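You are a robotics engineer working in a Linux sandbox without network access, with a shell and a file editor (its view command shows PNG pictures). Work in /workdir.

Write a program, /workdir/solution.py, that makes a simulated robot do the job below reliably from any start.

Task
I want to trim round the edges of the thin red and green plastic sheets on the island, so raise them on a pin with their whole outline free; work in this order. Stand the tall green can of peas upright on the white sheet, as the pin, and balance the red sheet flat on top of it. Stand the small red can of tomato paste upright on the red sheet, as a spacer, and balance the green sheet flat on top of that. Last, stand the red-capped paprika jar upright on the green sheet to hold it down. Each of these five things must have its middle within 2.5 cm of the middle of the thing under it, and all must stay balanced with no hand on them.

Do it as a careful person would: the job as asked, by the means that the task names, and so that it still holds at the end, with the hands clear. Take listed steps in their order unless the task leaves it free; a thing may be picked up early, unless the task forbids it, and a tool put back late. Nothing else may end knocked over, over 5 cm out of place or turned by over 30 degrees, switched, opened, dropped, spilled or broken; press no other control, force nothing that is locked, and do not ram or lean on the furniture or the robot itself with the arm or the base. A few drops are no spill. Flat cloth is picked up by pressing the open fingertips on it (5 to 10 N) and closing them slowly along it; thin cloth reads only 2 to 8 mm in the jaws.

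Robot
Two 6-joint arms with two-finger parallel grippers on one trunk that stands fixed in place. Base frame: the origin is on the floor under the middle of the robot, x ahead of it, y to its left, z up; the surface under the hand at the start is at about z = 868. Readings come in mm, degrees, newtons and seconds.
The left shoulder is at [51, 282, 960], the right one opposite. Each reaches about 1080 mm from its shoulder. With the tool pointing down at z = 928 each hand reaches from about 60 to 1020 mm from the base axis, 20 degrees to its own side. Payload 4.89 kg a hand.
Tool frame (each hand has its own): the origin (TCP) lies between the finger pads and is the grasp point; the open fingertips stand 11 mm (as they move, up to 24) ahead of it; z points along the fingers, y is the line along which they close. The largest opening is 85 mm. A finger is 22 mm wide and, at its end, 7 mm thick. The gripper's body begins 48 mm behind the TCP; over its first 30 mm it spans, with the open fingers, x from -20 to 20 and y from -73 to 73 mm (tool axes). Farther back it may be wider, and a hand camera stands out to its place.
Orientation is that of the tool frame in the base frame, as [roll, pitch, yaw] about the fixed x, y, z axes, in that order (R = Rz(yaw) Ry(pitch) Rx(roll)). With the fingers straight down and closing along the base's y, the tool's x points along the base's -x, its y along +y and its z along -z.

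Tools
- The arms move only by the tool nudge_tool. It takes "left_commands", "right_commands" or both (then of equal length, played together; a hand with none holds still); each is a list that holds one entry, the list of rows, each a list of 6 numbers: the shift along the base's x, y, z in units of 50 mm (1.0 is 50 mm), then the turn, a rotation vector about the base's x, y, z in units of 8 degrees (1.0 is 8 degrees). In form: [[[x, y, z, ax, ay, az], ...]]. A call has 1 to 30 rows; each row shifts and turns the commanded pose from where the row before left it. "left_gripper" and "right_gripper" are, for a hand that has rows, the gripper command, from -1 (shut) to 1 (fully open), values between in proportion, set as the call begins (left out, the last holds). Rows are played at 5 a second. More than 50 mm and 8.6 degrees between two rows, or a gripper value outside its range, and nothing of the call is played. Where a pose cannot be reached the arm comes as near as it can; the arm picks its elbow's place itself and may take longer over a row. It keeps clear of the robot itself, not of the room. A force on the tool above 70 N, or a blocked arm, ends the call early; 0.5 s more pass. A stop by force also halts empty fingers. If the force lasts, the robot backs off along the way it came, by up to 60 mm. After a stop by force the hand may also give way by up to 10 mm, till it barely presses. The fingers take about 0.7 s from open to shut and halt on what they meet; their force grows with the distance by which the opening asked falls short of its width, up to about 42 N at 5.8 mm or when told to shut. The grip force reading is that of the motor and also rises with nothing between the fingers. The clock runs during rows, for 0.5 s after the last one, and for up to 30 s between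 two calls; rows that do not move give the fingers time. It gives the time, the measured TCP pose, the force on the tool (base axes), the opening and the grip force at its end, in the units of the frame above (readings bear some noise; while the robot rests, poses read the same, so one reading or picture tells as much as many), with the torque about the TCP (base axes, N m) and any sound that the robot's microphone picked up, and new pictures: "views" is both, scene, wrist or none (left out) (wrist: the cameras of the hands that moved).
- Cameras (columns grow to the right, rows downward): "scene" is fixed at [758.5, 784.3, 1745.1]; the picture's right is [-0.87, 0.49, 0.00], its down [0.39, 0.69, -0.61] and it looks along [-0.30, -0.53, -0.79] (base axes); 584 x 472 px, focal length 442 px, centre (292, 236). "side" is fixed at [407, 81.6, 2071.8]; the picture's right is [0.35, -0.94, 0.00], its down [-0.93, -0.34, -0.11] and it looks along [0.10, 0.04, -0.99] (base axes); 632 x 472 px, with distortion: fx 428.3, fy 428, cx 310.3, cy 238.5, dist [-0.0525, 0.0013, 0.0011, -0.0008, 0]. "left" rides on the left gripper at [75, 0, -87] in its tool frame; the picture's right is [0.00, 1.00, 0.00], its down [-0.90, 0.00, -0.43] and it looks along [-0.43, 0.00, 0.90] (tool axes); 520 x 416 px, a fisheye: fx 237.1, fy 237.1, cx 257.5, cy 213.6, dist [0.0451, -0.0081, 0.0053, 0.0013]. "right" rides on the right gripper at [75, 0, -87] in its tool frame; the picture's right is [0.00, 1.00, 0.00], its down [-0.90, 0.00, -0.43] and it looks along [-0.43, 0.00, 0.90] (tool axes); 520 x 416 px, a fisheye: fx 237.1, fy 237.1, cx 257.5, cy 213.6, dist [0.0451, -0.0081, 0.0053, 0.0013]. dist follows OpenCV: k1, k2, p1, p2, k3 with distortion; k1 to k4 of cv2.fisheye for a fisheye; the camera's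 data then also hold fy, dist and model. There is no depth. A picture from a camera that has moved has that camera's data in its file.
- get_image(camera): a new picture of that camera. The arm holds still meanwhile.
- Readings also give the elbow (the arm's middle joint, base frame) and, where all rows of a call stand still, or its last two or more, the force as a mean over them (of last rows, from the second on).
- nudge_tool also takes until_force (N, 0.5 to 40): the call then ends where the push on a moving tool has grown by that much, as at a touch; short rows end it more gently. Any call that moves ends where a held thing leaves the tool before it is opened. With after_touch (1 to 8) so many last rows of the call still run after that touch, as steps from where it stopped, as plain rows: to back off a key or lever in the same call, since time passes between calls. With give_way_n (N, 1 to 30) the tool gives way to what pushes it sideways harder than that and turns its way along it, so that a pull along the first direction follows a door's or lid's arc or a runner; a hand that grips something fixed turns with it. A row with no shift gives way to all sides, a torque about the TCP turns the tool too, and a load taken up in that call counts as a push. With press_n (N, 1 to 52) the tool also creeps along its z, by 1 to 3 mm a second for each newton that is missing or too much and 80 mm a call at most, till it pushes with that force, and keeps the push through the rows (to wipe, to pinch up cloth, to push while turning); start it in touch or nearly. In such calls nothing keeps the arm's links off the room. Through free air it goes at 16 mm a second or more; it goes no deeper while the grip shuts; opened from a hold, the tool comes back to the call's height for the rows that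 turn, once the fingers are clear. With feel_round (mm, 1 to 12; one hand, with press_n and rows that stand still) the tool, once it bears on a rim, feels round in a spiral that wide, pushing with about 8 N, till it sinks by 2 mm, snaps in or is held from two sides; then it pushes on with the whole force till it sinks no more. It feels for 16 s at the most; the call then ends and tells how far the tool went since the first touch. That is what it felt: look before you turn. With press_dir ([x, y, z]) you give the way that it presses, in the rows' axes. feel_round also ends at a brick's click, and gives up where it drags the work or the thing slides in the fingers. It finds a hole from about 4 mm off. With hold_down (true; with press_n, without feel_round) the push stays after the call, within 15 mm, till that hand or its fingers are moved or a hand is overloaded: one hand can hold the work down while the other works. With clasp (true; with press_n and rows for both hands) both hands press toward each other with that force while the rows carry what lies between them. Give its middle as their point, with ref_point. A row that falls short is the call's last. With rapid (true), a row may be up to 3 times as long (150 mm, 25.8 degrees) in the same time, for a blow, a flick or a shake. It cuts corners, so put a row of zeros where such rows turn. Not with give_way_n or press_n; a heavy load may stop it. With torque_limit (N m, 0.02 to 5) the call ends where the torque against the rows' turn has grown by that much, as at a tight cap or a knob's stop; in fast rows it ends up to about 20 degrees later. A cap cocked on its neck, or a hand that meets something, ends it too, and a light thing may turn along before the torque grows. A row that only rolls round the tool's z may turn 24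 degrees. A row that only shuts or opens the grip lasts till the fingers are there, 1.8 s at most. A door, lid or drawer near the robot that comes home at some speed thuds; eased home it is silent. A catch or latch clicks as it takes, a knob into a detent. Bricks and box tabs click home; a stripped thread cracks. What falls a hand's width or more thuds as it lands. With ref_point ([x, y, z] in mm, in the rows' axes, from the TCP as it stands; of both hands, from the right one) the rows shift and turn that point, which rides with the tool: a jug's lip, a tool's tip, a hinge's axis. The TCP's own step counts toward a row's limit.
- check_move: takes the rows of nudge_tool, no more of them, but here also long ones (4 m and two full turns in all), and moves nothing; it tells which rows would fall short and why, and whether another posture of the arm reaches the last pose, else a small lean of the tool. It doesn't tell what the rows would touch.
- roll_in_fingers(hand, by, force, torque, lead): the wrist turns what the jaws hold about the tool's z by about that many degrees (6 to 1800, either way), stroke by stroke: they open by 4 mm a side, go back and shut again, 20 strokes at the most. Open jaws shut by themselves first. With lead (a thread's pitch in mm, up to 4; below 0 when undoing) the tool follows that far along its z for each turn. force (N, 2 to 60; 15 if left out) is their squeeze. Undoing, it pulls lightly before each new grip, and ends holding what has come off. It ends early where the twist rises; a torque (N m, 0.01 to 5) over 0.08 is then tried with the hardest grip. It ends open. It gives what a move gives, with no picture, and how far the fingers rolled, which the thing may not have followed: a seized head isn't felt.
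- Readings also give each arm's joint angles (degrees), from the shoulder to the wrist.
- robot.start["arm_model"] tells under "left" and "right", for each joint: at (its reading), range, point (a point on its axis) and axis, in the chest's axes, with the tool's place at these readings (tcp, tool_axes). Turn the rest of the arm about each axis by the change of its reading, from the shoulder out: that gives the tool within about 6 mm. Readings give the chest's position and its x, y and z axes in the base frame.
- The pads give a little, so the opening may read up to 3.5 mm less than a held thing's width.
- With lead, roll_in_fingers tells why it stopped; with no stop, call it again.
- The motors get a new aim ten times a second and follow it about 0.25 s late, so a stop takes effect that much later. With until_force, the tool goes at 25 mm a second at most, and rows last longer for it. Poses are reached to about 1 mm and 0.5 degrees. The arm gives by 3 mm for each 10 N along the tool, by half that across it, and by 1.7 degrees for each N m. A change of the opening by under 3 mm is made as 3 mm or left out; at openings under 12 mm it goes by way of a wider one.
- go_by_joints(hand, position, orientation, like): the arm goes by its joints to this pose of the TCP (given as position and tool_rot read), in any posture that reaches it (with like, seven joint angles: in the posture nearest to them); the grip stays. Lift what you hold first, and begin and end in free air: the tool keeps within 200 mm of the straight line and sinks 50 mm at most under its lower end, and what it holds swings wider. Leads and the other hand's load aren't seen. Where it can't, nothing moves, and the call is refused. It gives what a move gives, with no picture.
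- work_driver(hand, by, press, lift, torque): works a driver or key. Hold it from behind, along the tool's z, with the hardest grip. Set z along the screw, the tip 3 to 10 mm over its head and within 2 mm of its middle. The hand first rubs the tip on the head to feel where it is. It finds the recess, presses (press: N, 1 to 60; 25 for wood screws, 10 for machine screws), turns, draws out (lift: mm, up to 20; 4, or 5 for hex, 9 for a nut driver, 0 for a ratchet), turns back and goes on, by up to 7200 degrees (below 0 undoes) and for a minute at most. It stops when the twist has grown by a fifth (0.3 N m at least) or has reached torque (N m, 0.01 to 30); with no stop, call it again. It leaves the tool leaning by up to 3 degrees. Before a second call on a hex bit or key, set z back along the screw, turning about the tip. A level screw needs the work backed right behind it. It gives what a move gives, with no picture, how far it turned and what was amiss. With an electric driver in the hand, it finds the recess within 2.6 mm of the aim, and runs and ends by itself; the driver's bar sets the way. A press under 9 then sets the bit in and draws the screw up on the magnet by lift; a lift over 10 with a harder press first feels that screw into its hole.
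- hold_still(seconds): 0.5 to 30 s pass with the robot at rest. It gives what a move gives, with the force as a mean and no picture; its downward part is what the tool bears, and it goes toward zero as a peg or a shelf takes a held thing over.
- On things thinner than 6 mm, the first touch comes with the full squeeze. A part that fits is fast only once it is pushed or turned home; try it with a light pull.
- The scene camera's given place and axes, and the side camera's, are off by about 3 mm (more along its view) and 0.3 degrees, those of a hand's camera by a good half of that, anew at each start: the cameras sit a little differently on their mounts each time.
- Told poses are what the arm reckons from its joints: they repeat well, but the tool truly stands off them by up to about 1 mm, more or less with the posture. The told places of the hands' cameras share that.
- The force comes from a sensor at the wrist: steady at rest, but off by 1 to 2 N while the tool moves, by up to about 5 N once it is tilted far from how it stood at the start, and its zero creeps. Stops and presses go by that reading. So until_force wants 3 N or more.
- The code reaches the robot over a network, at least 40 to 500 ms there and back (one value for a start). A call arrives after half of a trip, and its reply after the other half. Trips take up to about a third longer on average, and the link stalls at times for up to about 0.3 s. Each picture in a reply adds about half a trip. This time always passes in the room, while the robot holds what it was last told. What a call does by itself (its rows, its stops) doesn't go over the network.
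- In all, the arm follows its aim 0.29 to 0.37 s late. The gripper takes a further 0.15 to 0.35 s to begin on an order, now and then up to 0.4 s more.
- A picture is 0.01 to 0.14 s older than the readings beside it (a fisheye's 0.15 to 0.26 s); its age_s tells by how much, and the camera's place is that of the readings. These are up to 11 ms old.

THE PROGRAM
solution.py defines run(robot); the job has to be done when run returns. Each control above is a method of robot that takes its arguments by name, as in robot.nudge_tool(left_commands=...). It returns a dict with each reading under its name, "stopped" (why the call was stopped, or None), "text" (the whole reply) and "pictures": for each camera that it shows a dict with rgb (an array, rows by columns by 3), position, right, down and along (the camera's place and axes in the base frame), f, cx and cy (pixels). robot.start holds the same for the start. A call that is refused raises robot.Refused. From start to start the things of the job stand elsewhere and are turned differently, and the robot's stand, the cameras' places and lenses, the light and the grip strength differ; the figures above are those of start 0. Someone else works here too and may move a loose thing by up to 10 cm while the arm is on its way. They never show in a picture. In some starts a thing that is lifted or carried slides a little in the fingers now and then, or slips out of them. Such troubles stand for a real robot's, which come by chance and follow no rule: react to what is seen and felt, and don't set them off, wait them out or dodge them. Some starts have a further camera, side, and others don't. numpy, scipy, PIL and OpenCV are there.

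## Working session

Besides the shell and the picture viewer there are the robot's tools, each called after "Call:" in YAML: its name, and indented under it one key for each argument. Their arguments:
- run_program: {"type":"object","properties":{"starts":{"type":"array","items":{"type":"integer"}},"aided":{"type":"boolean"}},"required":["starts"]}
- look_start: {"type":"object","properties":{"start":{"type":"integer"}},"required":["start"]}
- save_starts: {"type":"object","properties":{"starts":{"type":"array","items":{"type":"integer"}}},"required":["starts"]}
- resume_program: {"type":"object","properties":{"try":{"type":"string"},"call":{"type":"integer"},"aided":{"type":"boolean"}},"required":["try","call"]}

Start 0 reads:
clock: 0.0
left_position: [498.4, 256.8, 1178.2]
left_tool_rot: [-180.0, 0.0, 180.0]
left_ft_force: [0.0, 0.0, 0.0]
left_ft_torque: [0.0, 0.0, 0.0]
left_gripper_width: 85.2
left_gripper_force: 0.1
left_joint angles: [3.8, -5.7, 0.0, 90.2, 84.5, 90.0, 3.7]
left_elbow: [16.8, 416.1, 1383.0]
right_position: [534.1, -170.2, 1183.2]
right_tool_rot: [180.0, 0.0, -180.0]
right_ft_force: [0.0, 0.0, 0.0]
right_ft_torque: [0.0, 0.0, 0.0]
right_gripper_width: 85.2
right_gripper_force: 0.0
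right_joint angles: [13.3, 3.9, 0.0, 80.1, 84.0, 90.0, 13.3]
right_elbow: [86.9, -407.1, 1384.0]
chest position: [-0.1, 0.2, 959.9]
chest axes: [[1.0, 0.0, 0.0], [0.0, 1.0, 0.0], [0.0, 0.0, 1.0]]
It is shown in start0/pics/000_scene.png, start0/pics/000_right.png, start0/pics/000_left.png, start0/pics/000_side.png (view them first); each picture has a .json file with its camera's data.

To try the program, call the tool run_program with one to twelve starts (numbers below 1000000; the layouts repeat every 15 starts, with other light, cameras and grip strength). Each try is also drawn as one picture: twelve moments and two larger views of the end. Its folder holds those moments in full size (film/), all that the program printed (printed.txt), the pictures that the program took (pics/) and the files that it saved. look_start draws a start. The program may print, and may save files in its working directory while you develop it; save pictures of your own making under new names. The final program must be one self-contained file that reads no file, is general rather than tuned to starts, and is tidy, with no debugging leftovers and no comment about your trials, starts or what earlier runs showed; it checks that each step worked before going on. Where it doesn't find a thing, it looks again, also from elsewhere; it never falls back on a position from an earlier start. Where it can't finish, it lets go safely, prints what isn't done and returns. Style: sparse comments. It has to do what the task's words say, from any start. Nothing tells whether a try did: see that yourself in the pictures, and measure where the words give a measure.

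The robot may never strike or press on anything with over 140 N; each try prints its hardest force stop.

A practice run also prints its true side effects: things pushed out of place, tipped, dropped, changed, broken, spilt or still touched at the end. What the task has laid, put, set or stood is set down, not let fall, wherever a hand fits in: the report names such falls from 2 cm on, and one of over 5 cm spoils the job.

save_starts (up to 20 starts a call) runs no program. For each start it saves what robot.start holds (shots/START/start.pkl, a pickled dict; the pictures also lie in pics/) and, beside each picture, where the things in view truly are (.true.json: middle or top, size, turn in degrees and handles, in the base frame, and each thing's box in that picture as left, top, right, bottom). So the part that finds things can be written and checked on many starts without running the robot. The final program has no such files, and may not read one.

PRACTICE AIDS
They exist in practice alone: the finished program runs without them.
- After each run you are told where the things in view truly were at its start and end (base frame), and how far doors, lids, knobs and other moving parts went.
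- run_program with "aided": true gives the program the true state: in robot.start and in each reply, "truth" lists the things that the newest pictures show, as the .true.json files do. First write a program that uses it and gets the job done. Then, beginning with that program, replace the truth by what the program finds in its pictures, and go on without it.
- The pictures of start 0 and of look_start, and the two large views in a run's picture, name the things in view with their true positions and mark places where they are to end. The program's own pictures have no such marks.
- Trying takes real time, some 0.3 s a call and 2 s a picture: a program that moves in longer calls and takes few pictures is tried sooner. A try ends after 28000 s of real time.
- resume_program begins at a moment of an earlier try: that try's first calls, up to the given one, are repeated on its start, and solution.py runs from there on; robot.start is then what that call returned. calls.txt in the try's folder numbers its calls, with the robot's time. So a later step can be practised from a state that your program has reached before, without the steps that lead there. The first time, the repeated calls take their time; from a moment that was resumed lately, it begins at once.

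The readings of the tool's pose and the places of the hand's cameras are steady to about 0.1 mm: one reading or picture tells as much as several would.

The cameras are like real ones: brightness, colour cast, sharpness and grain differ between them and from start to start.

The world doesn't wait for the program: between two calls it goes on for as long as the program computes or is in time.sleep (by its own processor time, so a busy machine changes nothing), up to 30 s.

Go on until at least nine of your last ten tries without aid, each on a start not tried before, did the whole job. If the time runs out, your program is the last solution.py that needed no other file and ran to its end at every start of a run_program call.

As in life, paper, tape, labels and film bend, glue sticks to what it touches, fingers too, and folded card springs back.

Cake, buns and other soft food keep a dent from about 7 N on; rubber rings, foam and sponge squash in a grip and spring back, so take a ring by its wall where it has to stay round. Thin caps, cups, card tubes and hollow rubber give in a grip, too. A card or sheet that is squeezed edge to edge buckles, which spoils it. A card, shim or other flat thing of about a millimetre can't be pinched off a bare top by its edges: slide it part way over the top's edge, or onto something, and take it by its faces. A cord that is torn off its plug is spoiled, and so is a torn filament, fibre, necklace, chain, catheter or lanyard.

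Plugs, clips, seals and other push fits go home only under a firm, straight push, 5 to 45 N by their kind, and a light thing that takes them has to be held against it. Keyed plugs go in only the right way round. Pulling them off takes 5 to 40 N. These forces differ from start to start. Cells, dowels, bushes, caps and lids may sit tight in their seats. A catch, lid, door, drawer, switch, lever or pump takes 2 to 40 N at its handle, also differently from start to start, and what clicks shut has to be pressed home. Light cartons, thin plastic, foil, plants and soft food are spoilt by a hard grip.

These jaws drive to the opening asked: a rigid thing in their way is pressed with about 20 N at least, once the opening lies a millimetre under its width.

```bash
cd /workdir; ls -laR . | head -50; cat start0/pics/*.json; nproc; free -g; python3 -c "import cv2, scipy, numpy, sys; print(cv2.__version__, scipy.__version__, numpy.__version__, sys.version)"
```

```text
.:
total 16
drwxr-xr-x  4 agent agent 4096 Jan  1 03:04 .
drwxr-xr-x 22 root  root  4096 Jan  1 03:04 ..
drwxr-xr-x  2 agent agent 4096 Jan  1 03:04 pics
drwxr-xr-x  3 agent agent 4096 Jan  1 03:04 start0

./pics:
total 8
drwxr-xr-x 2 agent agent 4096 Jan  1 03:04 .
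drwxr-xr-x 4 agent agent 4096 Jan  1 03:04 ..

./start0:
total 12
drwxr-xr-x 3 agent agent 4096 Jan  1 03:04 .
drwxr-xr-x 4 agent agent 4096 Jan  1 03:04 ..
drwxr-xr-x 2 agent agent 4096 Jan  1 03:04 pics

./start0/pics:
total 1468
drwxr-xr-x 2 agent agent   4096 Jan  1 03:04 .
drwxr-xr-x 3 agent agent   4096 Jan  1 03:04 ..
-rw-r--r-- 1 agent agent    269 Jan  1  1970 000_left.json
-rw-r--r-- 1 agent agent 306643 Jan  1  1970 000_left.png
-rw-r--r-- 1 agent agent    271 Jan  1  1970 000_right.json
-rw-r--r-- 1 agent agent 281435 Jan  1  1970 000_right.png
-rw-r--r-- 1 agent agent    193 Jan  1  1970 000_scene.json
-rw-r--r-- 1 agent agent 439891 Jan  1  1970 000_scene.png
-rw-r--r-- 1 agent agent    274 Jan  1  1970 000_side.json
-rw-r--r-- 1 agent agent 445999 Jan  1  1970 000_side.png
{"position": [423.1, 256.4, 1266.5], "right": [0.0008, 1.0, -0.0012], "down": [0.9034, -0.0002, 0.4288], "along": [0.4288, -0.0014, -0.9034], "f": 237.1, "cx": 257.5, "cy": 213.6, "fy": 237.1, "dist": [0.0451, -0.0081, 0.0053, 0.0013], "model": "fisheye", "age_s": 0.2}{"position": [458.6, -169.8, 1270.8], "right": [0.0008, 1.0, -0.001], "down": [0.9034, -0.0002, 0.4289], "along": [0.4289, -0.0012, -0.9034], "f": 237.1, "cx": 257.5, "cy": 213.6, "fy": 237.1, "dist": [0.0451, -0.0081, 0.0053, 0.0013], "model": "fisheye", "age_s": 0.231}{"position": [758.5, 784.3, 1745.1], "right": [-0.8721, 0.4893, 0.0], "down": [0.388, 0.6914, -0.6095], "along": [-0.2982, -0.5315, -0.7928], "f": 441.7, "cx": 292.0, "cy": 236.0, "age_s": 0.1}{"position": [407.0, 81.6, 2071.8], "right": [0.3469, -0.9379, 0.0], "down": [-0.9323, -0.3448, -0.1089], "along": [0.1021, 0.0378, -0.9941], "f": 428.3, "cx": 310.3, "cy": 238.5, "fy": 428.0, "dist": [-0.0525, 0.0013, 0.0011, -0.0008, 0], "model": "radial", "age_s": 0.065}2
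               total        used        free      shared  buff/cache   available
Mem:               3           0           3           0           0           3
Swap:              0           0           0
4.12.0 1.16.1 2.3.5 3.13.15 (main, Aug  5 2026, 12:25:43) [GCC 15.3.0]
```

View /workdir/start0/pics/000_scene.png

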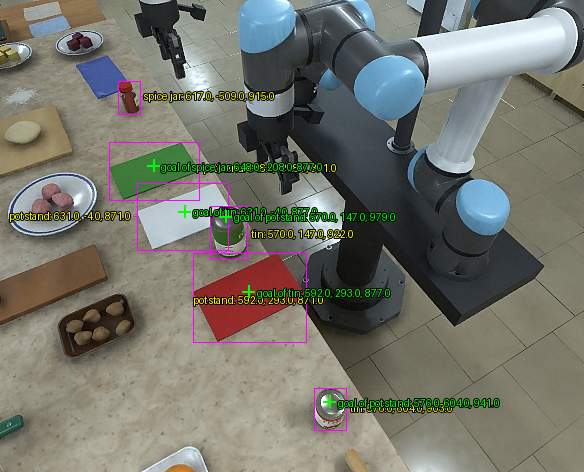

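View /workdir/start0/pics/000_side.png

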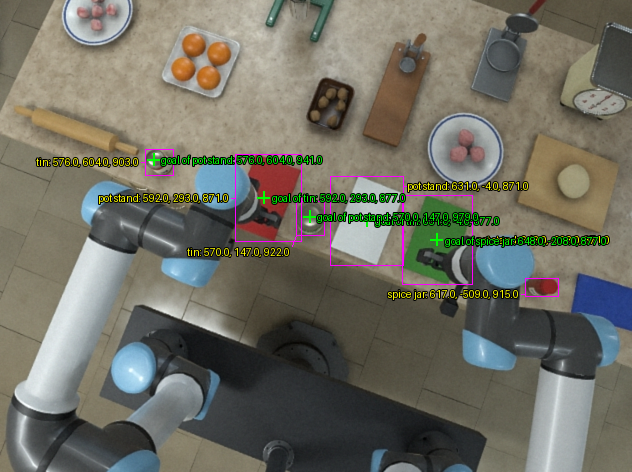

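View /workdir/start0/pics/000_left.png

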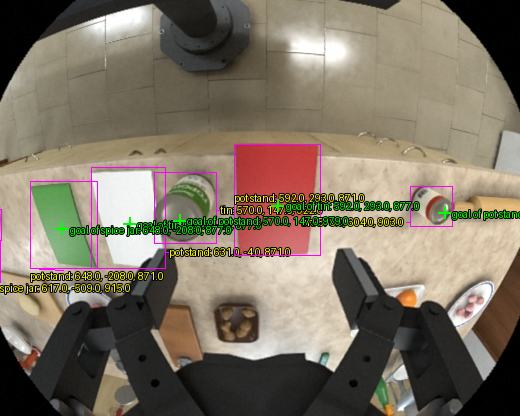

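View /workdir/start0/pics/000_right.png

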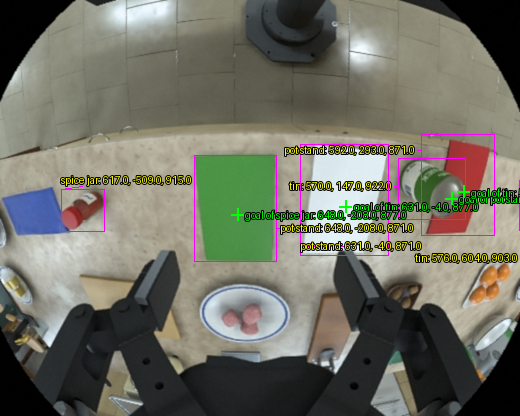

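Call:
save_starts:
  starts: [0,1,2,3,4,5,6,7,8,9,10,11,12,13,14]

```text
shots/0: start.pkl, pics/000_scene.true.json, pics/000_right.true.json, pics/000_left.true.json, pics/000_side.true.json
shots/1: start.pkl, pics/000_scene.true.json, pics/000_right.true.json, pics/000_left.true.json, pics/000_side.true.json
shots/2: start.pkl, pics/000_scene.true.json, pics/000_right.true.json, pics/000_left.true.json, pics/000_side.true.json
shots/3: start.pkl, pics/000_scene.true.json, pics/000_right.true.json, pics/000_left.true.json, pics/000_side.true.json
shots/4: start.pkl, pics/000_scene.true.json, pics/000_right.true.json, pics/000_left.true.json, pics/000_side.true.json
shots/5: start.pkl, pics/000_scene.true.json, pics/000_right.true.json, pics/000_left.true.json, pics/000_side.true.json
shots/6: start.pkl, pics/000_scene.true.json, pics/000_right.true.json, pics/000_left.true.json, pics/000_side.true.json
shots/7: start.pkl, pics/000_scene.true.json, pics/000_right.true.json, pics/000_left.true.json, pics/000_side.true.json
shots/8: start.pkl, pics/000_scene.true.json, pics/000_right.true.json, pics/000_left.true.json, pics/000_side.true.json
shots/9: start.pkl, pics/000_scene.true.json, pics/000_right.true.json, pics/000_left.true.json, pics/000_side.true.json
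shots/10: start.pkl, pics/000_scene.true.json, pics/000_right.true.json, pics/000_left.true.json, pics/000_side.true.json
shots/11: start.pkl, pics/000_scene.true.json, pics/000_right.true.json, pics/000_left.true.json, pics/000_side.true.json
shots/12: start.pkl, pics/000_scene.true.json, pics/000_right.true.json, pics/000_left.true.json, pics/000_side.true.json
shots/13: start.pkl, pics/000_scene.true.json, pics/000_right.true.json, pics/000_left.true.json, pics/000_side.true.json
shots/14: start.pkl, pics/000_scene.true.json, pics/000_right.true.json, pics/000_left.true.json, pics/000_side.true.json
```

```bash
cd /workdir; ls -R shots/0 shots/1; cat shots/0/pics/000_scene.true.json; echo; python3 -c "
import pickle
d=pickle.load(open('shots/0/start.pkl','rb'))
for k,v in d.items():
    if k=='pictures':
        for c,p in v.items(): print(c,{a:(b.shape if a=='rgb' else b) for a,b in p.items()})
    else: print(k,v)
"
```

```text
shots/0:
pics
start.pkl

shots/0/pics:
000_left.json
000_left.png
000_left.true.json
000_right.json
000_right.png
000_right.true.json
000_scene.json
000_scene.png
000_scene.true.json
000_side.json
000_side.png
000_side.true.json

shots/1:
pics
start.pkl

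shots/1/pics:
000_left.json
000_left.png
000_left.true.json
000_right.json
000_right.png
000_right.true.json
000_scene.json
000_scene.png
000_scene.true.json
000_side.json
000_side.png
000_side.true.json
{"time_s": 0.0, "things": [{"name": "tin", "centre": [570.0, 147.0, 922.0], "size": [74.0, 72.0, 108.0], "yaw": -92.0, "tilt": 0, "foot_top_z": [868.0, 976.0], "box": [210, 206, 247, 259]}, {"name": "pot stand", "centre": [631.0, -4.0, 871.0], "size": [220.0, 140.0, 6.0], "yaw": 178.0, "tilt": 0, "foot_top_z": [868.0, 874.0], "box": [137, 183, 228, 250]}, {"name": "pot stand", "centre": [592.0, 293.0, 871.0], "size": [220.0, 140.0, 6.0], "yaw": 0.0, "tilt": 0, "foot_top_z": [868.0, 874.0], "box": [193, 253, 306, 342]}, {"name": "tin", "centre": [576.0, 604.0, 903.0], "size": [54.0, 53.0, 70.0], "yaw": -178.0, "tilt": 0, "foot_top_z": [868.0, 938.0], "box": [314, 388, 346, 430]}, {"name": "pot stand", "centre": [648.0, -208.0, 871.0], "size": [220.0, 140.0, 6.0], "yaw": 0.0, "tilt": 0, "foot_top_z": [868.0, 874.0], "box": [109, 142, 199, 200]}, {"name": "spice jar", "centre": [617.0, -509.0, 915.0], "size": [48.0, 48.0, 95.0], "yaw": -92.0, "tilt": 0, "foot_top_z": [868.0, 963.0], "box": [118, 81, 140, 114]}]}
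stopped None
text clock: 0.0
left_position: [498.4, 256.8, 1178.2]
left_tool_rot: [-180.0, 0.0, 180.0]
left_ft_force: [0.0, 0.0, 0.0]
left_ft_torque: [0.0, 0.0, 0.0]
left_gripper_width: 85.2
left_gripper_force: 0.1
left_joint angles: [3.8, -5.7, 0.0, 90.2, 84.5, 90.0, 3.7]
left_elbow: [16.8, 416.1, 1383.0]
right_position: [534.1, -170.2, 1183.2]
right_tool_rot: [180.0, 0.0, -180.0]
right_ft_force: [0.0, 0.0, 0.0]
right_ft_torque: [0.0, 0.0, 0.0]
right_gripper_width: 85.2
right_gripper_force: 0.0
right_joint angles: [13.3, 3.9, 0.0, 80.1, 84.0, 90.0, 13.3]
right_elbow: [86.9, -407.1, 1384.0]
chest position: [-0.1, 0.2, 959.9]
chest axes: [[1.0, 0.0, 0.0], [0.0, 1.0, 0.0], [0.0, 0.0, 1.0]]
clock 0.0
left_position [498.4, 256.8, 1178.2]
left_tool_rot [-180.0, 0.0, 180.0]
left_ft_force [0.0, 0.0, 0.0]
left_ft_torque [0.0, 0.0, 0.0]
left_gripper_width 85.2
left_gripper_force 0.1
left_joint angles [3.8, -5.7, 0.0, 90.2, 84.5, 90.0, 3.7]
left_elbow [16.8, 416.1, 1383.0]
right_position [534.1, -170.2, 1183.2]
right_tool_rot [180.0, 0.0, -180.0]
right_ft_force [0.0, 0.0, 0.0]
right_ft_torque [0.0, 0.0, 0.0]
right_gripper_width 85.2
right_gripper_force 0.0
right_joint angles [13.3, 3.9, 0.0, 80.1, 84.0, 90.0, 13.3]
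right_elbow [86.9, -407.1, 1384.0]
chest position [-0.1, 0.2, 959.9]
chest axes [[1.0, 0.0, 0.0], [0.0, 1.0, 0.0], [0.0, 0.0, 1.0]]
scene {'position': array([ 758.5,  784.3, 1745.1]), 'right': array([-0.8721,  0.4893,  0.    ]), 'down': array([ 0.388 ,  0.6914, -0.6095]), 'along': array([-0.2982, -0.5315, -0.7928]), 'f': 441.7, 'cx': 292.0, 'cy': 236.0, 'age_s': 0.1, 'rgb': (472, 584, 3)}
right {'position': array([ 458.6, -169.8, 1270.8]), 'right': array([ 8.e-04,  1.e+00, -1.e-03]), 'down': array([ 9.034e-01, -2.000e-04,  4.289e-01]), 'along': array([ 0.4289, -0.0012, -0.9034]), 'f': 237.1, 'cx': 257.5, 'cy': 213.6, 'fy': 237.1, 'dist': array([ 0.0451, -0.0081,  0.0053,  0.0013]), 'model': 'fisheye', 'age_s': 0.231, 'rgb': (416, 520, 3)}
left {'position': array([ 423.1,  256.4, 1266.5]), 'right': array([ 8.0e-04,  1.0e+00, -1.2e-03]), 'down': array([ 9.034e-01, -2.000e-04,  4.288e-01]), 'along': array([ 0.4288, -0.0014, -0.9034]), 'f': 237.1, 'cx': 257.5, 'cy': 213.6, 'fy': 237.1, 'dist': array([ 0.0451, -0.0081,  0.0053,  0.0013]), 'model': 'fisheye', 'age_s': 0.2, 'rgb': (416, 520, 3)}
side {'position': array([ 407. ,   81.6, 2071.8]), 'right': array([ 0.3469, -0.9379,  0.    ]), 'down': array([-0.9323, -0.3448, -0.1089]), 'along': array([ 0.1021,  0.0378, -0.9941]), 'f': 428.3, 'cx': 310.3, 'cy': 238.5, 'fy': 428.0, 'dist': array([-0.0525,  0.0013,  0.0011, -0.0008,  0.    ]), 'model': 'radial', 'age_s': 0.065, 'rgb': (472, 632, 3)}
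arm_model {'left': {'at': [3.76, -5.69, 0.0, 90.22, 84.51, 89.98, 3.75], 'range': [[-170.0, 170.0], [-95.0, 112.0], [0.0, 0.0], [2.0, 164.0], [-66.0, 273.0], [-170.0, 170.0], [-175.0, 175.0]], 'point': [[60.0, 420.0, 0.0], [51.0, 282.3, 0.0], [51.0, 282.3, 0.0], [17.5, 415.8, 422.9], [406.9, 390.2, 460.3], [398.5, 263.5, 460.3], [498.3, 256.9, 360.3]], 'axis': [[0.0, 0.0, -1.0], [0.0655, 0.9979, 0.0], [0.0, 0.0, 0.0], [0.0655, 0.9979, 0.0], [-0.0655, -0.9979, 0.0], [0.9979, -0.0655, -0.0003], [0.0003, 0.0003, 1.0]], 'slides': [False, False, False, False, False, False, False], 'tcp': [498.3, 256.9, 218.2], 'tool_axes': [[-1.0, 0.0002, 0.0003], [0.0002, 1.0, -0.0003], [-0.0003, -0.0003, -1.0]]}, 'right': {'at': [13.3, 3.91, 0.0, 80.06, 83.96, 90.01, 13.31], 'range': [[-170.0, 170.0], [-95.0, 112.0], [0.0, 0.0], [2.0, 164.0], [-66.0, 273.0], [-170.0, 170.0], [-175.0, 175.0]], 'point': [[60.0, -420.0, 0.0], [28.2, -285.7, 0.0], [28.2, -285.7, 0.0], [86.6, -406.5, 424.0], [466.0, -316.8, 465.2], [436.7, -193.2, 465.2], [534.1, -170.2, 365.2]], 'axis': [[0.0, 0.0, 1.0], [-0.2301, 0.9732, 0.0], [0.0, 0.0, 0.0], [-0.2301, 0.9732, 0.0], [0.2301, -0.9732, 0.0], [-0.9732, -0.2301, 0.0001], [0.0, -0.0003, -1.0]], 'slides': [False, False, False, False, False, False, False], 'tcp': [534.1, -170.3, 223.2], 'tool_axes': [[-1.0, 0.0002, 0.0], [0.0002, 1.0, -0.0003], [0.0, -0.0003, -1.0]]}}
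```

```bash
cd /workdir; python3 -c "
import pickle,json,glob
for s in range(15):
    d=pickle.load(open(f'shots/{s}/start.pkl','rb'))
    print('==',s,d['left_position'],d['right_position'],d['chest position'],list(d['pictures']),d['pictures']['scene']['position'],d['pictures']['scene']['rgb'].shape, d['pictures']['left']['rgb'].shape, d['pictures']['left']['f'], d['pictures']['left'].get('model'))
    seen={}
    for f in glob.glob(f'shots/{s}/pics/*.true.json'):
        for t in json.load(open(f))['things']:
            seen[tuple(t['centre'])]=t
    for k in sorted(seen,key=lambda k:k[1]):
        t=seen[k]; print('  ',t['name'],t['centre'],t['size'],t['yaw'],t['foot_top_z'])
"
python3 -c "
import cv2,numpy as np
for cam in ['scene','side','left','right']:
    ims=[]
    for s in range(15):
        im=cv2.imread(f'shots/{s}/pics/000_{cam}.png')
        im=cv2.resize(im,(500,400)) if im is not None else np.zeros((400,500,3),np.uint8)
        cv2.putText(im,str(s),(5,25),0,0.9,(0,255,255),2)
        ims.append(im)
    ims.append(ims[0]*0)
    cv2.imwrite(f'/tmp/m_{cam}.png',np.vstack([np.hstack(ims[i:i+4]) for i in range(0,16,4)]))
"
```

```text
== 0 [498.4, 256.8, 1178.2] [534.1, -170.2, 1183.2] [-0.1, 0.2, 959.9] ['scene', 'right', 'left', 'side'] [ 758.5  784.3 1745.1] (472, 584, 3) (416, 520, 3) 237.1 fisheye
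   spice jar [617.0, -509.0, 915.0] [48.0, 48.0, 95.0] -92.0 [868.0, 963.0]
   pot stand [648.0, -208.0, 871.0] [220.0, 140.0, 6.0] 0.0 [868.0, 874.0]
   pot stand [631.0, -4.0, 871.0] [220.0, 140.0, 6.0] 178.0 [868.0, 874.0]
   tin [570.0, 147.0, 922.0] [74.0, 72.0, 108.0] -92.0 [868.0, 976.0]
   pot stand [592.0, 293.0, 871.0] [220.0, 140.0, 6.0] 0.0 [868.0, 874.0]
   tin [576.0, 604.0, 903.0] [54.0, 53.0, 70.0] -178.0 [868.0, 938.0]
== 1 [550.5, 427.2, 1173.5] [473.6, -26.1, 1178.3] [0.0, -0.0, 960.1] ['scene', 'right', 'left', 'side'] [1006.8 -395.9 1538. ] (472, 584, 3) (416, 520, 3) 237.1 fisheye
   spice jar [646.0, -216.0, 915.0] [48.0, 48.0, 95.0] -102.0 [868.0, 963.0]
   pot stand [628.0, -55.0, 871.0] [220.0, 140.0, 6.0] 0.0 [868.0, 874.0]
   pot stand [610.0, 112.0, 871.0] [220.0, 140.0, 6.0] 0.0 [868.0, 874.0]
   pot stand [548.0, 270.0, 871.0] [220.0, 140.0, 6.0] 0.0 [868.0, 874.0]
   walnut [817.0, 281.0, 886.0] [36.0, 30.0, 29.0] 4.0 [872.0, 901.0]
   nut dish [860.0, 302.0, 880.0] [150.0, 110.0, 25.0] 0.0 [868.0, 893.0]
   tin [714.0, 315.0, 922.0] [74.0, 72.0, 108.0] -88.0 [868.0, 976.0]
   walnut [860.0, 323.0, 886.0] [36.0, 30.0, 29.0] 6.0 [872.0, 901.0]
   walnut [814.0, 333.0, 883.0] [36.0, 30.0, 29.0] 12.0 [862.0, 904.0]
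   tin [641.0, 527.0, 903.0] [54.0, 53.0, 70.0] -176.0 [868.0, 938.0]
   orange half [819.0, 529.0, 889.0] [72.0, 69.0, 35.0] 20.0 [872.0, 907.0]
   orange half [819.0, 611.0, 889.0] [72.0, 69.0, 35.0] 48.0 [872.0, 907.0]
== 2 [528.2, 188.0, 1197.0] [572.3, -255.0, 1130.5] [-0.1, -0.0, 959.9] ['scene', 'right', 'left', 'side'] [ 909.4 -692.7 1701.8] (472, 584, 3) (416, 520, 3) 237.1 fisheye
   spice jar [638.0, -541.0, 915.0] [48.0, 48.0, 95.0] 140.0 [868.0, 963.0]
   ball of mince [816.0, -333.0, 895.0] [47.0, 43.0, 40.0] 82.0 [875.0, 915.0]
   plate [820.0, -300.0, 879.0] [220.0, 220.0, 22.0] 0.0 [868.0, 890.0]
   pot stand [541.0, -291.0, 871.0] [220.0, 140.0, 6.0] 0.0 [868.0, 874.0]
   ball of mince [850.0, -287.0, 895.0] [47.0, 43.0, 40.0] 73.0 [875.0, 915.0]
   ball of mince [794.0, -280.0, 895.0] [47.0, 43.0, 40.0] -96.0 [875.0, 915.0]
   pot stand [559.0, -102.0, 871.0] [220.0, 140.0, 6.0] -172.0 [868.0, 874.0]
   tin [660.0, 50.0, 922.0] [74.0, 72.0, 108.0] 0.0 [868.0, 976.0]
   walnut [815.0, 81.0, 884.0] [36.0, 30.0, 29.0] 4.0 [859.0, 910.0]
   walnut [767.0, 89.0, 886.0] [36.0, 30.0, 29.0] 4.0 [872.0, 901.0]
   nut dish [810.0, 110.0, 880.0] [150.0, 110.0, 25.0] 0.0 [868.0, 893.0]
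   walnut [845.0, 122.0, 884.0] [36.0, 30.0, 29.0] -12.0 [858.0, 910.0]
   walnut [810.0, 131.0, 886.0] [36.0, 30.0, 29.0] 6.0 [872.0, 901.0]
   walnut [764.0, 141.0, 883.0] [36.0, 30.0, 29.0] 12.0 [862.0, 904.0]
   pot stand [572.0, 170.0, 871.0] [220.0, 140.0, 6.0] 0.0 [868.0, 874.0]
   tin [687.0, 324.0, 903.0] [54.0, 53.0, 70.0] 110.0 [868.0, 938.0]
== 3 [524.2, 328.6, 1186.1] [465.8, -88.7, 1172.7] [-0.2, 0.0, 959.9] ['scene', 'right', 'left', 'side'] [ 848.  -621.7 1750.7] (472, 584, 3) (416, 520, 3) 237.1 fisheye
   spice jar [519.0, -479.0, 915.0] [48.0, 48.0, 95.0] 11.0 [868.0, 963.0]
   pot stand [634.0, -108.0, 871.0] [220.0, 140.0, 6.0] 0.0 [868.0, 874.0]
   pot stand [556.0, 98.0, 871.0] [220.0, 140.0, 6.0] 78.0 [868.0, 874.0]
   tin [710.0, 271.0, 922.0] [74.0, 72.0, 108.0] 0.0 [868.0, 976.0]
   walnut [817.0, 310.0, 886.0] [36.0, 30.0, 29.0] 4.0 [872.0, 901.0]
   pot stand [543.0, 354.0, 871.0] [220.0, 140.0, 6.0] 0.0 [868.0, 874.0]
   walnut [814.0, 362.0, 883.0] [36.0, 30.0, 29.0] 12.0 [862.0, 904.0]
   tin [629.0, 576.0, 903.0] [54.0, 53.0, 70.0] 15.0 [868.0, 938.0]
== 4 [537.1, 438.1, 1159.2] [473.9, -20.5, 1154.2] [-0.0, 0.0, 960.0] ['scene', 'right', 'left', 'side'] [1048.9  -45.1 1891.7] (472, 584, 3) (416, 520, 3) 237.1 fisheye
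   spice jar [532.0, -497.0, 915.0] [48.0, 48.0, 95.0] -40.0 [868.0, 963.0]
   pot stand [495.0, -155.0, 871.0] [220.0, 140.0, 6.0] 0.0 [868.0, 874.0]
   ball of mince [794.0, -94.0, 895.0] [47.0, 43.0, 40.0] -96.0 [875.0, 915.0]
   pot stand [539.0, 80.0, 871.0] [220.0, 140.0, 6.0] -13.0 [868.0, 874.0]
   tin [454.0, 255.0, 922.0] [74.0, 72.0, 108.0] 147.0 [868.0, 976.0]
   walnut [815.0, 267.0, 884.0] [36.0, 30.0, 29.0] 4.0 [859.0, 910.0]
   walnut [767.0, 275.0, 886.0] [36.0, 30.0, 29.0] 4.0 [872.0, 901.0]
   nut dish [810.0, 296.0, 880.0] [150.0, 110.0, 25.0] 0.0 [868.0, 893.0]
   walnut [810.0, 317.0, 886.0] [36.0, 30.0, 29.0] 6.0 [872.0, 901.0]
   walnut [764.0, 327.0, 883.0] [36.0, 30.0, 29.0] 12.0 [862.0, 904.0]
   pot stand [511.0, 429.0, 871.0] [220.0, 140.0, 6.0] 0.0 [868.0, 874.0]
   orange half [769.0, 529.0, 889.0] [72.0, 69.0, 35.0] 20.0 [872.0, 907.0]
   orange half [851.0, 529.0, 889.0] [72.0, 69.0, 35.0] 32.0 [872.0, 907.0]
   tin [580.0, 569.0, 903.0] [54.0, 53.0, 70.0] 49.0 [868.0, 938.0]
   small tray [810.0, 570.0, 874.0] [190.0, 190.0, 12.0] 0.0 [868.0, 880.0]
   orange half [769.0, 611.0, 889.0] [72.0, 69.0, 35.0] 48.0 [872.0, 907.0]
== 5 [519.9, 210.5, 1114.6] [512.9, -225.9, 1189.7] [0.1, 0.2, 960.1] ['scene', 'right', 'left', 'side'] [ 826.1  691.  1592.7] (472, 584, 3) (416, 520, 3) 237.1 fisheye
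   spice jar [495.0, -637.0, 915.0] [48.0, 48.0, 95.0] 36.0 [868.0, 963.0]
   pot stand [559.0, -370.0, 871.0] [220.0, 140.0, 6.0] 0.0 [868.0, 874.0]
   ball of mince [816.0, -333.0, 895.0] [47.0, 43.0, 40.0] 82.0 [875.0, 915.0]
   ball of mince [794.0, -280.0, 895.0] [47.0, 43.0, 40.0] -96.0 [875.0, 915.0]
   pot stand [561.0, -120.0, 871.0] [220.0, 140.0, 6.0] 161.0 [868.0, 874.0]
   walnut [815.0, 81.0, 884.0] [36.0, 30.0, 29.0] 4.0 [859.0, 910.0]
   walnut [767.0, 89.0, 886.0] [36.0, 30.0, 29.0] 4.0 [872.0, 901.0]
   walnut [853.0, 89.0, 886.0] [36.0, 30.0, 29.0] 3.0 [872.0, 901.0]
   nut dish [810.0, 110.0, 880.0] [150.0, 110.0, 25.0] 0.0 [868.0, 893.0]
   walnut [845.0, 122.0, 884.0] [36.0, 30.0, 29.0] -12.0 [858.0, 910.0]
   pot stand [510.0, 130.0, 871.0] [220.0, 140.0, 6.0] 0.0 [868.0, 874.0]
   walnut [810.0, 131.0, 886.0] [36.0, 30.0, 29.0] 6.0 [872.0, 901.0]
   walnut [764.0, 141.0, 883.0] [36.0, 30.0, 29.0] 12.0 [862.0, 904.0]
   tin [685.0, 239.0, 922.0] [74.0, 72.0, 108.0] 107.0 [868.0, 976.0]
   tin [445.0, 390.0, 903.0] [54.0, 53.0, 70.0] 121.0 [868.0, 938.0]
   orange half [769.0, 479.0, 889.0] [72.0, 69.0, 35.0] 20.0 [872.0, 907.0]
== 6 [619.7, 514.6, 1140.0] [387.1, -23.9, 1209.1] [0.1, 0.1, 960.1] ['scene', 'right', 'left', 'side'] [1276.8 -909.5 2216.6] (472, 584, 3) (416, 520, 3) 237.1 fisheye
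   spice jar [500.0, -387.0, 915.0] [48.0, 48.0, 95.0] 117.0 [868.0, 963.0]
   pot stand [609.0, -104.0, 871.0] [220.0, 140.0, 6.0] 0.0 [868.0, 874.0]
   pot stand [592.0, 76.0, 871.0] [220.0, 140.0, 6.0] 2.0 [868.0, 874.0]
   tin [710.0, 214.0, 922.0] [74.0, 72.0, 108.0] 121.0 [868.0, 976.0]
   walnut [817.0, 298.0, 886.0] [36.0, 30.0, 29.0] 4.0 [872.0, 901.0]
   nut dish [860.0, 319.0, 880.0] [150.0, 110.0, 25.0] 0.0 [868.0, 893.0]
   walnut [860.0, 340.0, 886.0] [36.0, 30.0, 29.0] 6.0 [872.0, 901.0]
   walnut [814.0, 350.0, 883.0] [36.0, 30.0, 29.0] 12.0 [862.0, 904.0]
   pot stand [583.0, 387.0, 871.0] [220.0, 140.0, 6.0] 0.0 [868.0, 874.0]
   orange half [819.0, 529.0, 889.0] [72.0, 69.0, 35.0] 20.0 [872.0, 907.0]
   orange half [901.0, 529.0, 889.0] [72.0, 69.0, 35.0] 32.0 [872.0, 907.0]
   tin [543.0, 530.0, 903.0] [54.0, 53.0, 70.0] -113.0 [868.0, 938.0]
   small tray [860.0, 570.0, 874.0] [190.0, 190.0, 12.0] 0.0 [868.0, 880.0]
   orange half [819.0, 611.0, 889.0] [72.0, 69.0, 35.0] 48.0 [872.0, 907.0]
   orange half [901.0, 611.0, 889.0] [72.0, 69.0, 35.0] 81.0 [872.0, 907.0]
   rolling pin [534.0, 830.0, 894.0] [400.0, 52.0, 52.0] 90.0 [864.0, 923.0]
== 7 [526.8, 548.7, 1163.5] [473.9, -7.0, 1122.9] [0.0, -0.0, 960.0] ['scene', 'right', 'left', 'side'] [1217.9   20.  1704.4] (472, 584, 3) (416, 520, 3) 237.1 fisheye
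   spice jar [673.0, -344.0, 915.0] [48.0, 48.0, 95.0] -124.0 [868.0, 963.0]
   pot stand [610.0, -151.0, 871.0] [220.0, 140.0, 6.0] 0.0 [868.0, 874.0]
   ball of mince [844.0, -83.0, 895.0] [47.0, 43.0, 40.0] -96.0 [875.0, 915.0]
   pot stand [629.0, 158.0, 871.0] [220.0, 140.0, 6.0] 19.0 [868.0, 874.0]
   tin [733.0, 383.0, 922.0] [74.0, 72.0, 108.0] 3.0 [868.0, 976.0]
   pot stand [528.0, 425.0, 871.0] [220.0, 140.0, 6.0] 0.0 [868.0, 874.0]
   orange half [819.0, 529.0, 889.0] [72.0, 69.0, 35.0] 20.0 [872.0, 907.0]
   small tray [860.0, 570.0, 874.0] [190.0, 190.0, 12.0] 0.0 [868.0, 880.0]
   tin [538.0, 580.0, 903.0] [54.0, 53.0, 70.0] -156.0 [868.0, 938.0]
   orange half [819.0, 611.0, 889.0] [72.0, 69.0, 35.0] 48.0 [872.0, 907.0]
   rolling pin [534.0, 830.0, 894.0] [400.0, 52.0, 52.0] 90.0 [864.0, 923.0]
== 8 [465.3, 311.4, 1216.9] [530.2, -180.3, 1128.5] [0.2, -0.1, 959.8] ['scene', 'right', 'left', 'side'] [ 798.8 -502.9 1805.4] (472, 584, 3) (416, 520, 3) 237.1 fisheye
   spice jar [617.0, -371.0, 915.0] [48.0, 48.0, 95.0] -14.0 [868.0, 963.0]
   pot stand [585.0, -252.0, 871.0] [220.0, 140.0, 6.0] 0.0 [868.0, 874.0]
   ball of mince [894.0, -180.0, 895.0] [47.0, 43.0, 40.0] -96.0 [875.0, 915.0]
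   pot stand [624.0, -34.0, 871.0] [220.0, 140.0, 6.0] 56.0 [868.0, 874.0]
   tin [734.0, 212.0, 922.0] [74.0, 72.0, 108.0] 60.0 [868.0, 976.0]
   pot stand [580.0, 432.0, 871.0] [220.0, 140.0, 6.0] 0.0 [868.0, 874.0]
   tin [739.0, 534.0, 903.0] [54.0, 53.0, 70.0] 119.0 [868.0, 938.0]
== 9 [508.5, 480.5, 1175.9] [472.1, -47.9, 1136.6] [-0.0, -0.1, 959.9] ['scene', 'right', 'left', 'side'] [1176.4 -502.8 1572.2] (472, 584, 3) (416, 520, 3) 237.1 fisheye
   spice jar [831.0, -352.0, 915.0] [48.0, 48.0, 95.0] 130.0 [868.0, 963.0]
   pot stand [587.0, -141.0, 871.0] [220.0, 140.0, 6.0] 0.0 [868.0, 874.0]
   ball of mince [844.0, -91.0, 895.0] [47.0, 43.0, 40.0] -96.0 [875.0, 915.0]
   pot stand [545.0, 45.0, 871.0] [220.0, 140.0, 6.0] 162.0 [868.0, 874.0]
   tin [588.0, 279.0, 922.0] [74.0, 72.0, 108.0] -178.0 [868.0, 976.0]
   walnut [814.0, 330.0, 883.0] [36.0, 30.0, 29.0] 12.0 [862.0, 904.0]
   pot stand [567.0, 439.0, 871.0] [220.0, 140.0, 6.0] 0.0 [868.0, 874.0]
   orange half [819.0, 529.0, 889.0] [72.0, 69.0, 35.0] 20.0 [872.0, 907.0]
   orange half [819.0, 611.0, 889.0] [72.0, 69.0, 35.0] 48.0 [872.0, 907.0]
   tin [707.0, 635.0, 903.0] [54.0, 53.0, 70.0] -150.0 [868.0, 938.0]
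   rolling pin [534.0, 830.0, 894.0] [400.0, 52.0, 52.0] 90.0 [864.0, 923.0]
== 10 [474.0, 370.3, 1152.4] [472.1, -36.2, 1178.7] [0.1, -0.1, 960.1] ['scene', 'right', 'left', 'side'] [ 861.2 -691.7 1517.5] (472, 584, 3) (416, 520, 3) 237.1 fisheye
   spice jar [707.0, -349.0, 915.0] [48.0, 48.0, 95.0] 117.0 [868.0, 963.0]
   pot stand [582.0, -121.0, 871.0] [220.0, 140.0, 6.0] 0.0 [868.0, 874.0]
   pot stand [630.0, 70.0, 871.0] [220.0, 140.0, 6.0] 2.0 [868.0, 874.0]
   tin [739.0, 262.0, 922.0] [74.0, 72.0, 108.0] -42.0 [868.0, 976.0]
   pot stand [652.0, 408.0, 871.0] [220.0, 140.0, 6.0] 0.0 [868.0, 874.0]
   tin [694.0, 612.0, 903.0] [54.0, 53.0, 70.0] -39.0 [868.0, 938.0]
== 11 [522.5, 388.3, 1131.5] [467.4, -84.1, 1148.1] [-0.2, -0.0, 959.9] ['scene', 'right', 'left', 'side'] [ 839.3  846.7 1754.4] (472, 584, 3) (416, 520, 3) 237.1 fisheye
   spice jar [829.0, -324.0, 915.0] [48.0, 48.0, 95.0] -78.0 [868.0, 963.0]
   pot stand [606.0, -113.0, 871.0] [220.0, 140.0, 6.0] 0.0 [868.0, 874.0]
   pot stand [630.0, 73.0, 871.0] [220.0, 140.0, 6.0] -177.0 [868.0, 874.0]
   tin [710.0, 227.0, 922.0] [74.0, 72.0, 108.0] 0.0 [868.0, 976.0]
   walnut [865.0, 258.0, 884.0] [36.0, 30.0, 29.0] 4.0 [859.0, 910.0]
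   walnut [817.0, 266.0, 886.0] [36.0, 30.0, 29.0] 4.0 [872.0, 901.0]
   nut dish [860.0, 287.0, 880.0] [150.0, 110.0, 25.0] 0.0 [868.0, 893.0]
   walnut [860.0, 308.0, 886.0] [36.0, 30.0, 29.0] 6.0 [872.0, 901.0]
   walnut [814.0, 318.0, 883.0] [36.0, 30.0, 29.0] 12.0 [862.0, 904.0]
   pot stand [564.0, 352.0, 871.0] [220.0, 140.0, 6.0] 0.0 [868.0, 874.0]
   orange half [819.0, 529.0, 889.0] [72.0, 69.0, 35.0] 20.0 [872.0, 907.0]
   orange half [819.0, 611.0, 889.0] [72.0, 69.0, 35.0] 48.0 [872.0, 907.0]
   tin [723.0, 663.0, 903.0] [54.0, 53.0, 70.0] 86.0 [868.0, 938.0]
== 12 [496.9, 257.3, 1210.4] [530.9, -181.1, 1158.5] [0.0, 0.0, 960.0] ['scene', 'right', 'left', 'side'] [1284.4  290.4 1657.3] (472, 584, 3) (416, 520, 3) 237.1 fisheye
   spice jar [794.0, -407.0, 915.0] [48.0, 48.0, 95.0] 30.0 [868.0, 963.0]
   pot stand [547.0, -380.0, 871.0] [220.0, 140.0, 6.0] 0.0 [868.0, 874.0]
   ball of mince [866.0, -196.0, 895.0] [47.0, 43.0, 40.0] 82.0 [875.0, 915.0]
   plate [870.0, -163.0, 879.0] [220.0, 220.0, 22.0] 0.0 [868.0, 890.0]
   ball of mince [844.0, -143.0, 895.0] [47.0, 43.0, 40.0] -96.0 [875.0, 915.0]
   pot stand [623.0, -9.0, 871.0] [220.0, 140.0, 6.0] 62.0 [868.0, 874.0]
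   tin [717.0, 194.0, 922.0] [74.0, 72.0, 108.0] -155.0 [868.0, 976.0]
   pot stand [542.0, 261.0, 871.0] [220.0, 140.0, 6.0] 0.0 [868.0, 874.0]
   tin [631.0, 496.0, 903.0] [54.0, 53.0, 70.0] -140.0 [868.0, 938.0]
== 13 [492.4, 267.3, 1206.2] [444.2, -166.2, 1210.9] [-0.0, -0.1, 960.0] ['scene', 'right', 'left', 'side'] [ 666.7 -647.1 1785. ] (472, 584, 3) (416, 520, 3) 237.1 fisheye
   pot stand [525.0, -428.0, 871.0] [220.0, 140.0, 6.0] 0.0 [868.0, 874.0]
   spice jar [682.0, -364.0, 915.0] [48.0, 48.0, 95.0] 96.0 [868.0, 963.0]
   pot stand [511.0, -195.0, 871.0] [220.0, 140.0, 6.0] 149.0 [868.0, 874.0]
   tin [660.0, 150.0, 922.0] [74.0, 72.0, 108.0] 0.0 [868.0, 976.0]
   walnut [767.0, 189.0, 886.0] [36.0, 30.0, 29.0] 4.0 [872.0, 901.0]
   walnut [764.0, 241.0, 883.0] [36.0, 30.0, 29.0] 12.0 [862.0, 904.0]
   pot stand [532.0, 273.0, 871.0] [220.0, 140.0, 6.0] 0.0 [868.0, 874.0]
   tin [612.0, 598.0, 903.0] [54.0, 53.0, 70.0] -130.0 [868.0, 938.0]
== 14 [489.7, 272.9, 1172.4] [530.0, -182.4, 1144.8] [0.2, -0.0, 960.0] ['scene', 'right', 'left', 'side'] [1205.7  350.3 1651.9] (472, 584, 3) (416, 520, 3) 237.1 fisheye
   spice jar [658.0, -477.0, 915.0] [48.0, 48.0, 95.0] -1.0 [868.0, 963.0]
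   pot stand [599.0, -195.0, 871.0] [220.0, 140.0, 6.0] 0.0 [868.0, 874.0]
   ball of mince [894.0, -180.0, 895.0] [47.0, 43.0, 40.0] -96.0 [875.0, 915.0]
   pot stand [628.0, -4.0, 871.0] [220.0, 140.0, 6.0] -12.0 [868.0, 874.0]
   tin [765.0, 256.0, 922.0] [74.0, 72.0, 108.0] 101.0 [868.0, 976.0]
   pot stand [594.0, 296.0, 871.0] [220.0, 140.0, 6.0] 0.0 [868.0, 874.0]
   tin [620.0, 437.0, 903.0] [54.0, 53.0, 70.0] -113.0 [868.0, 938.0]
```

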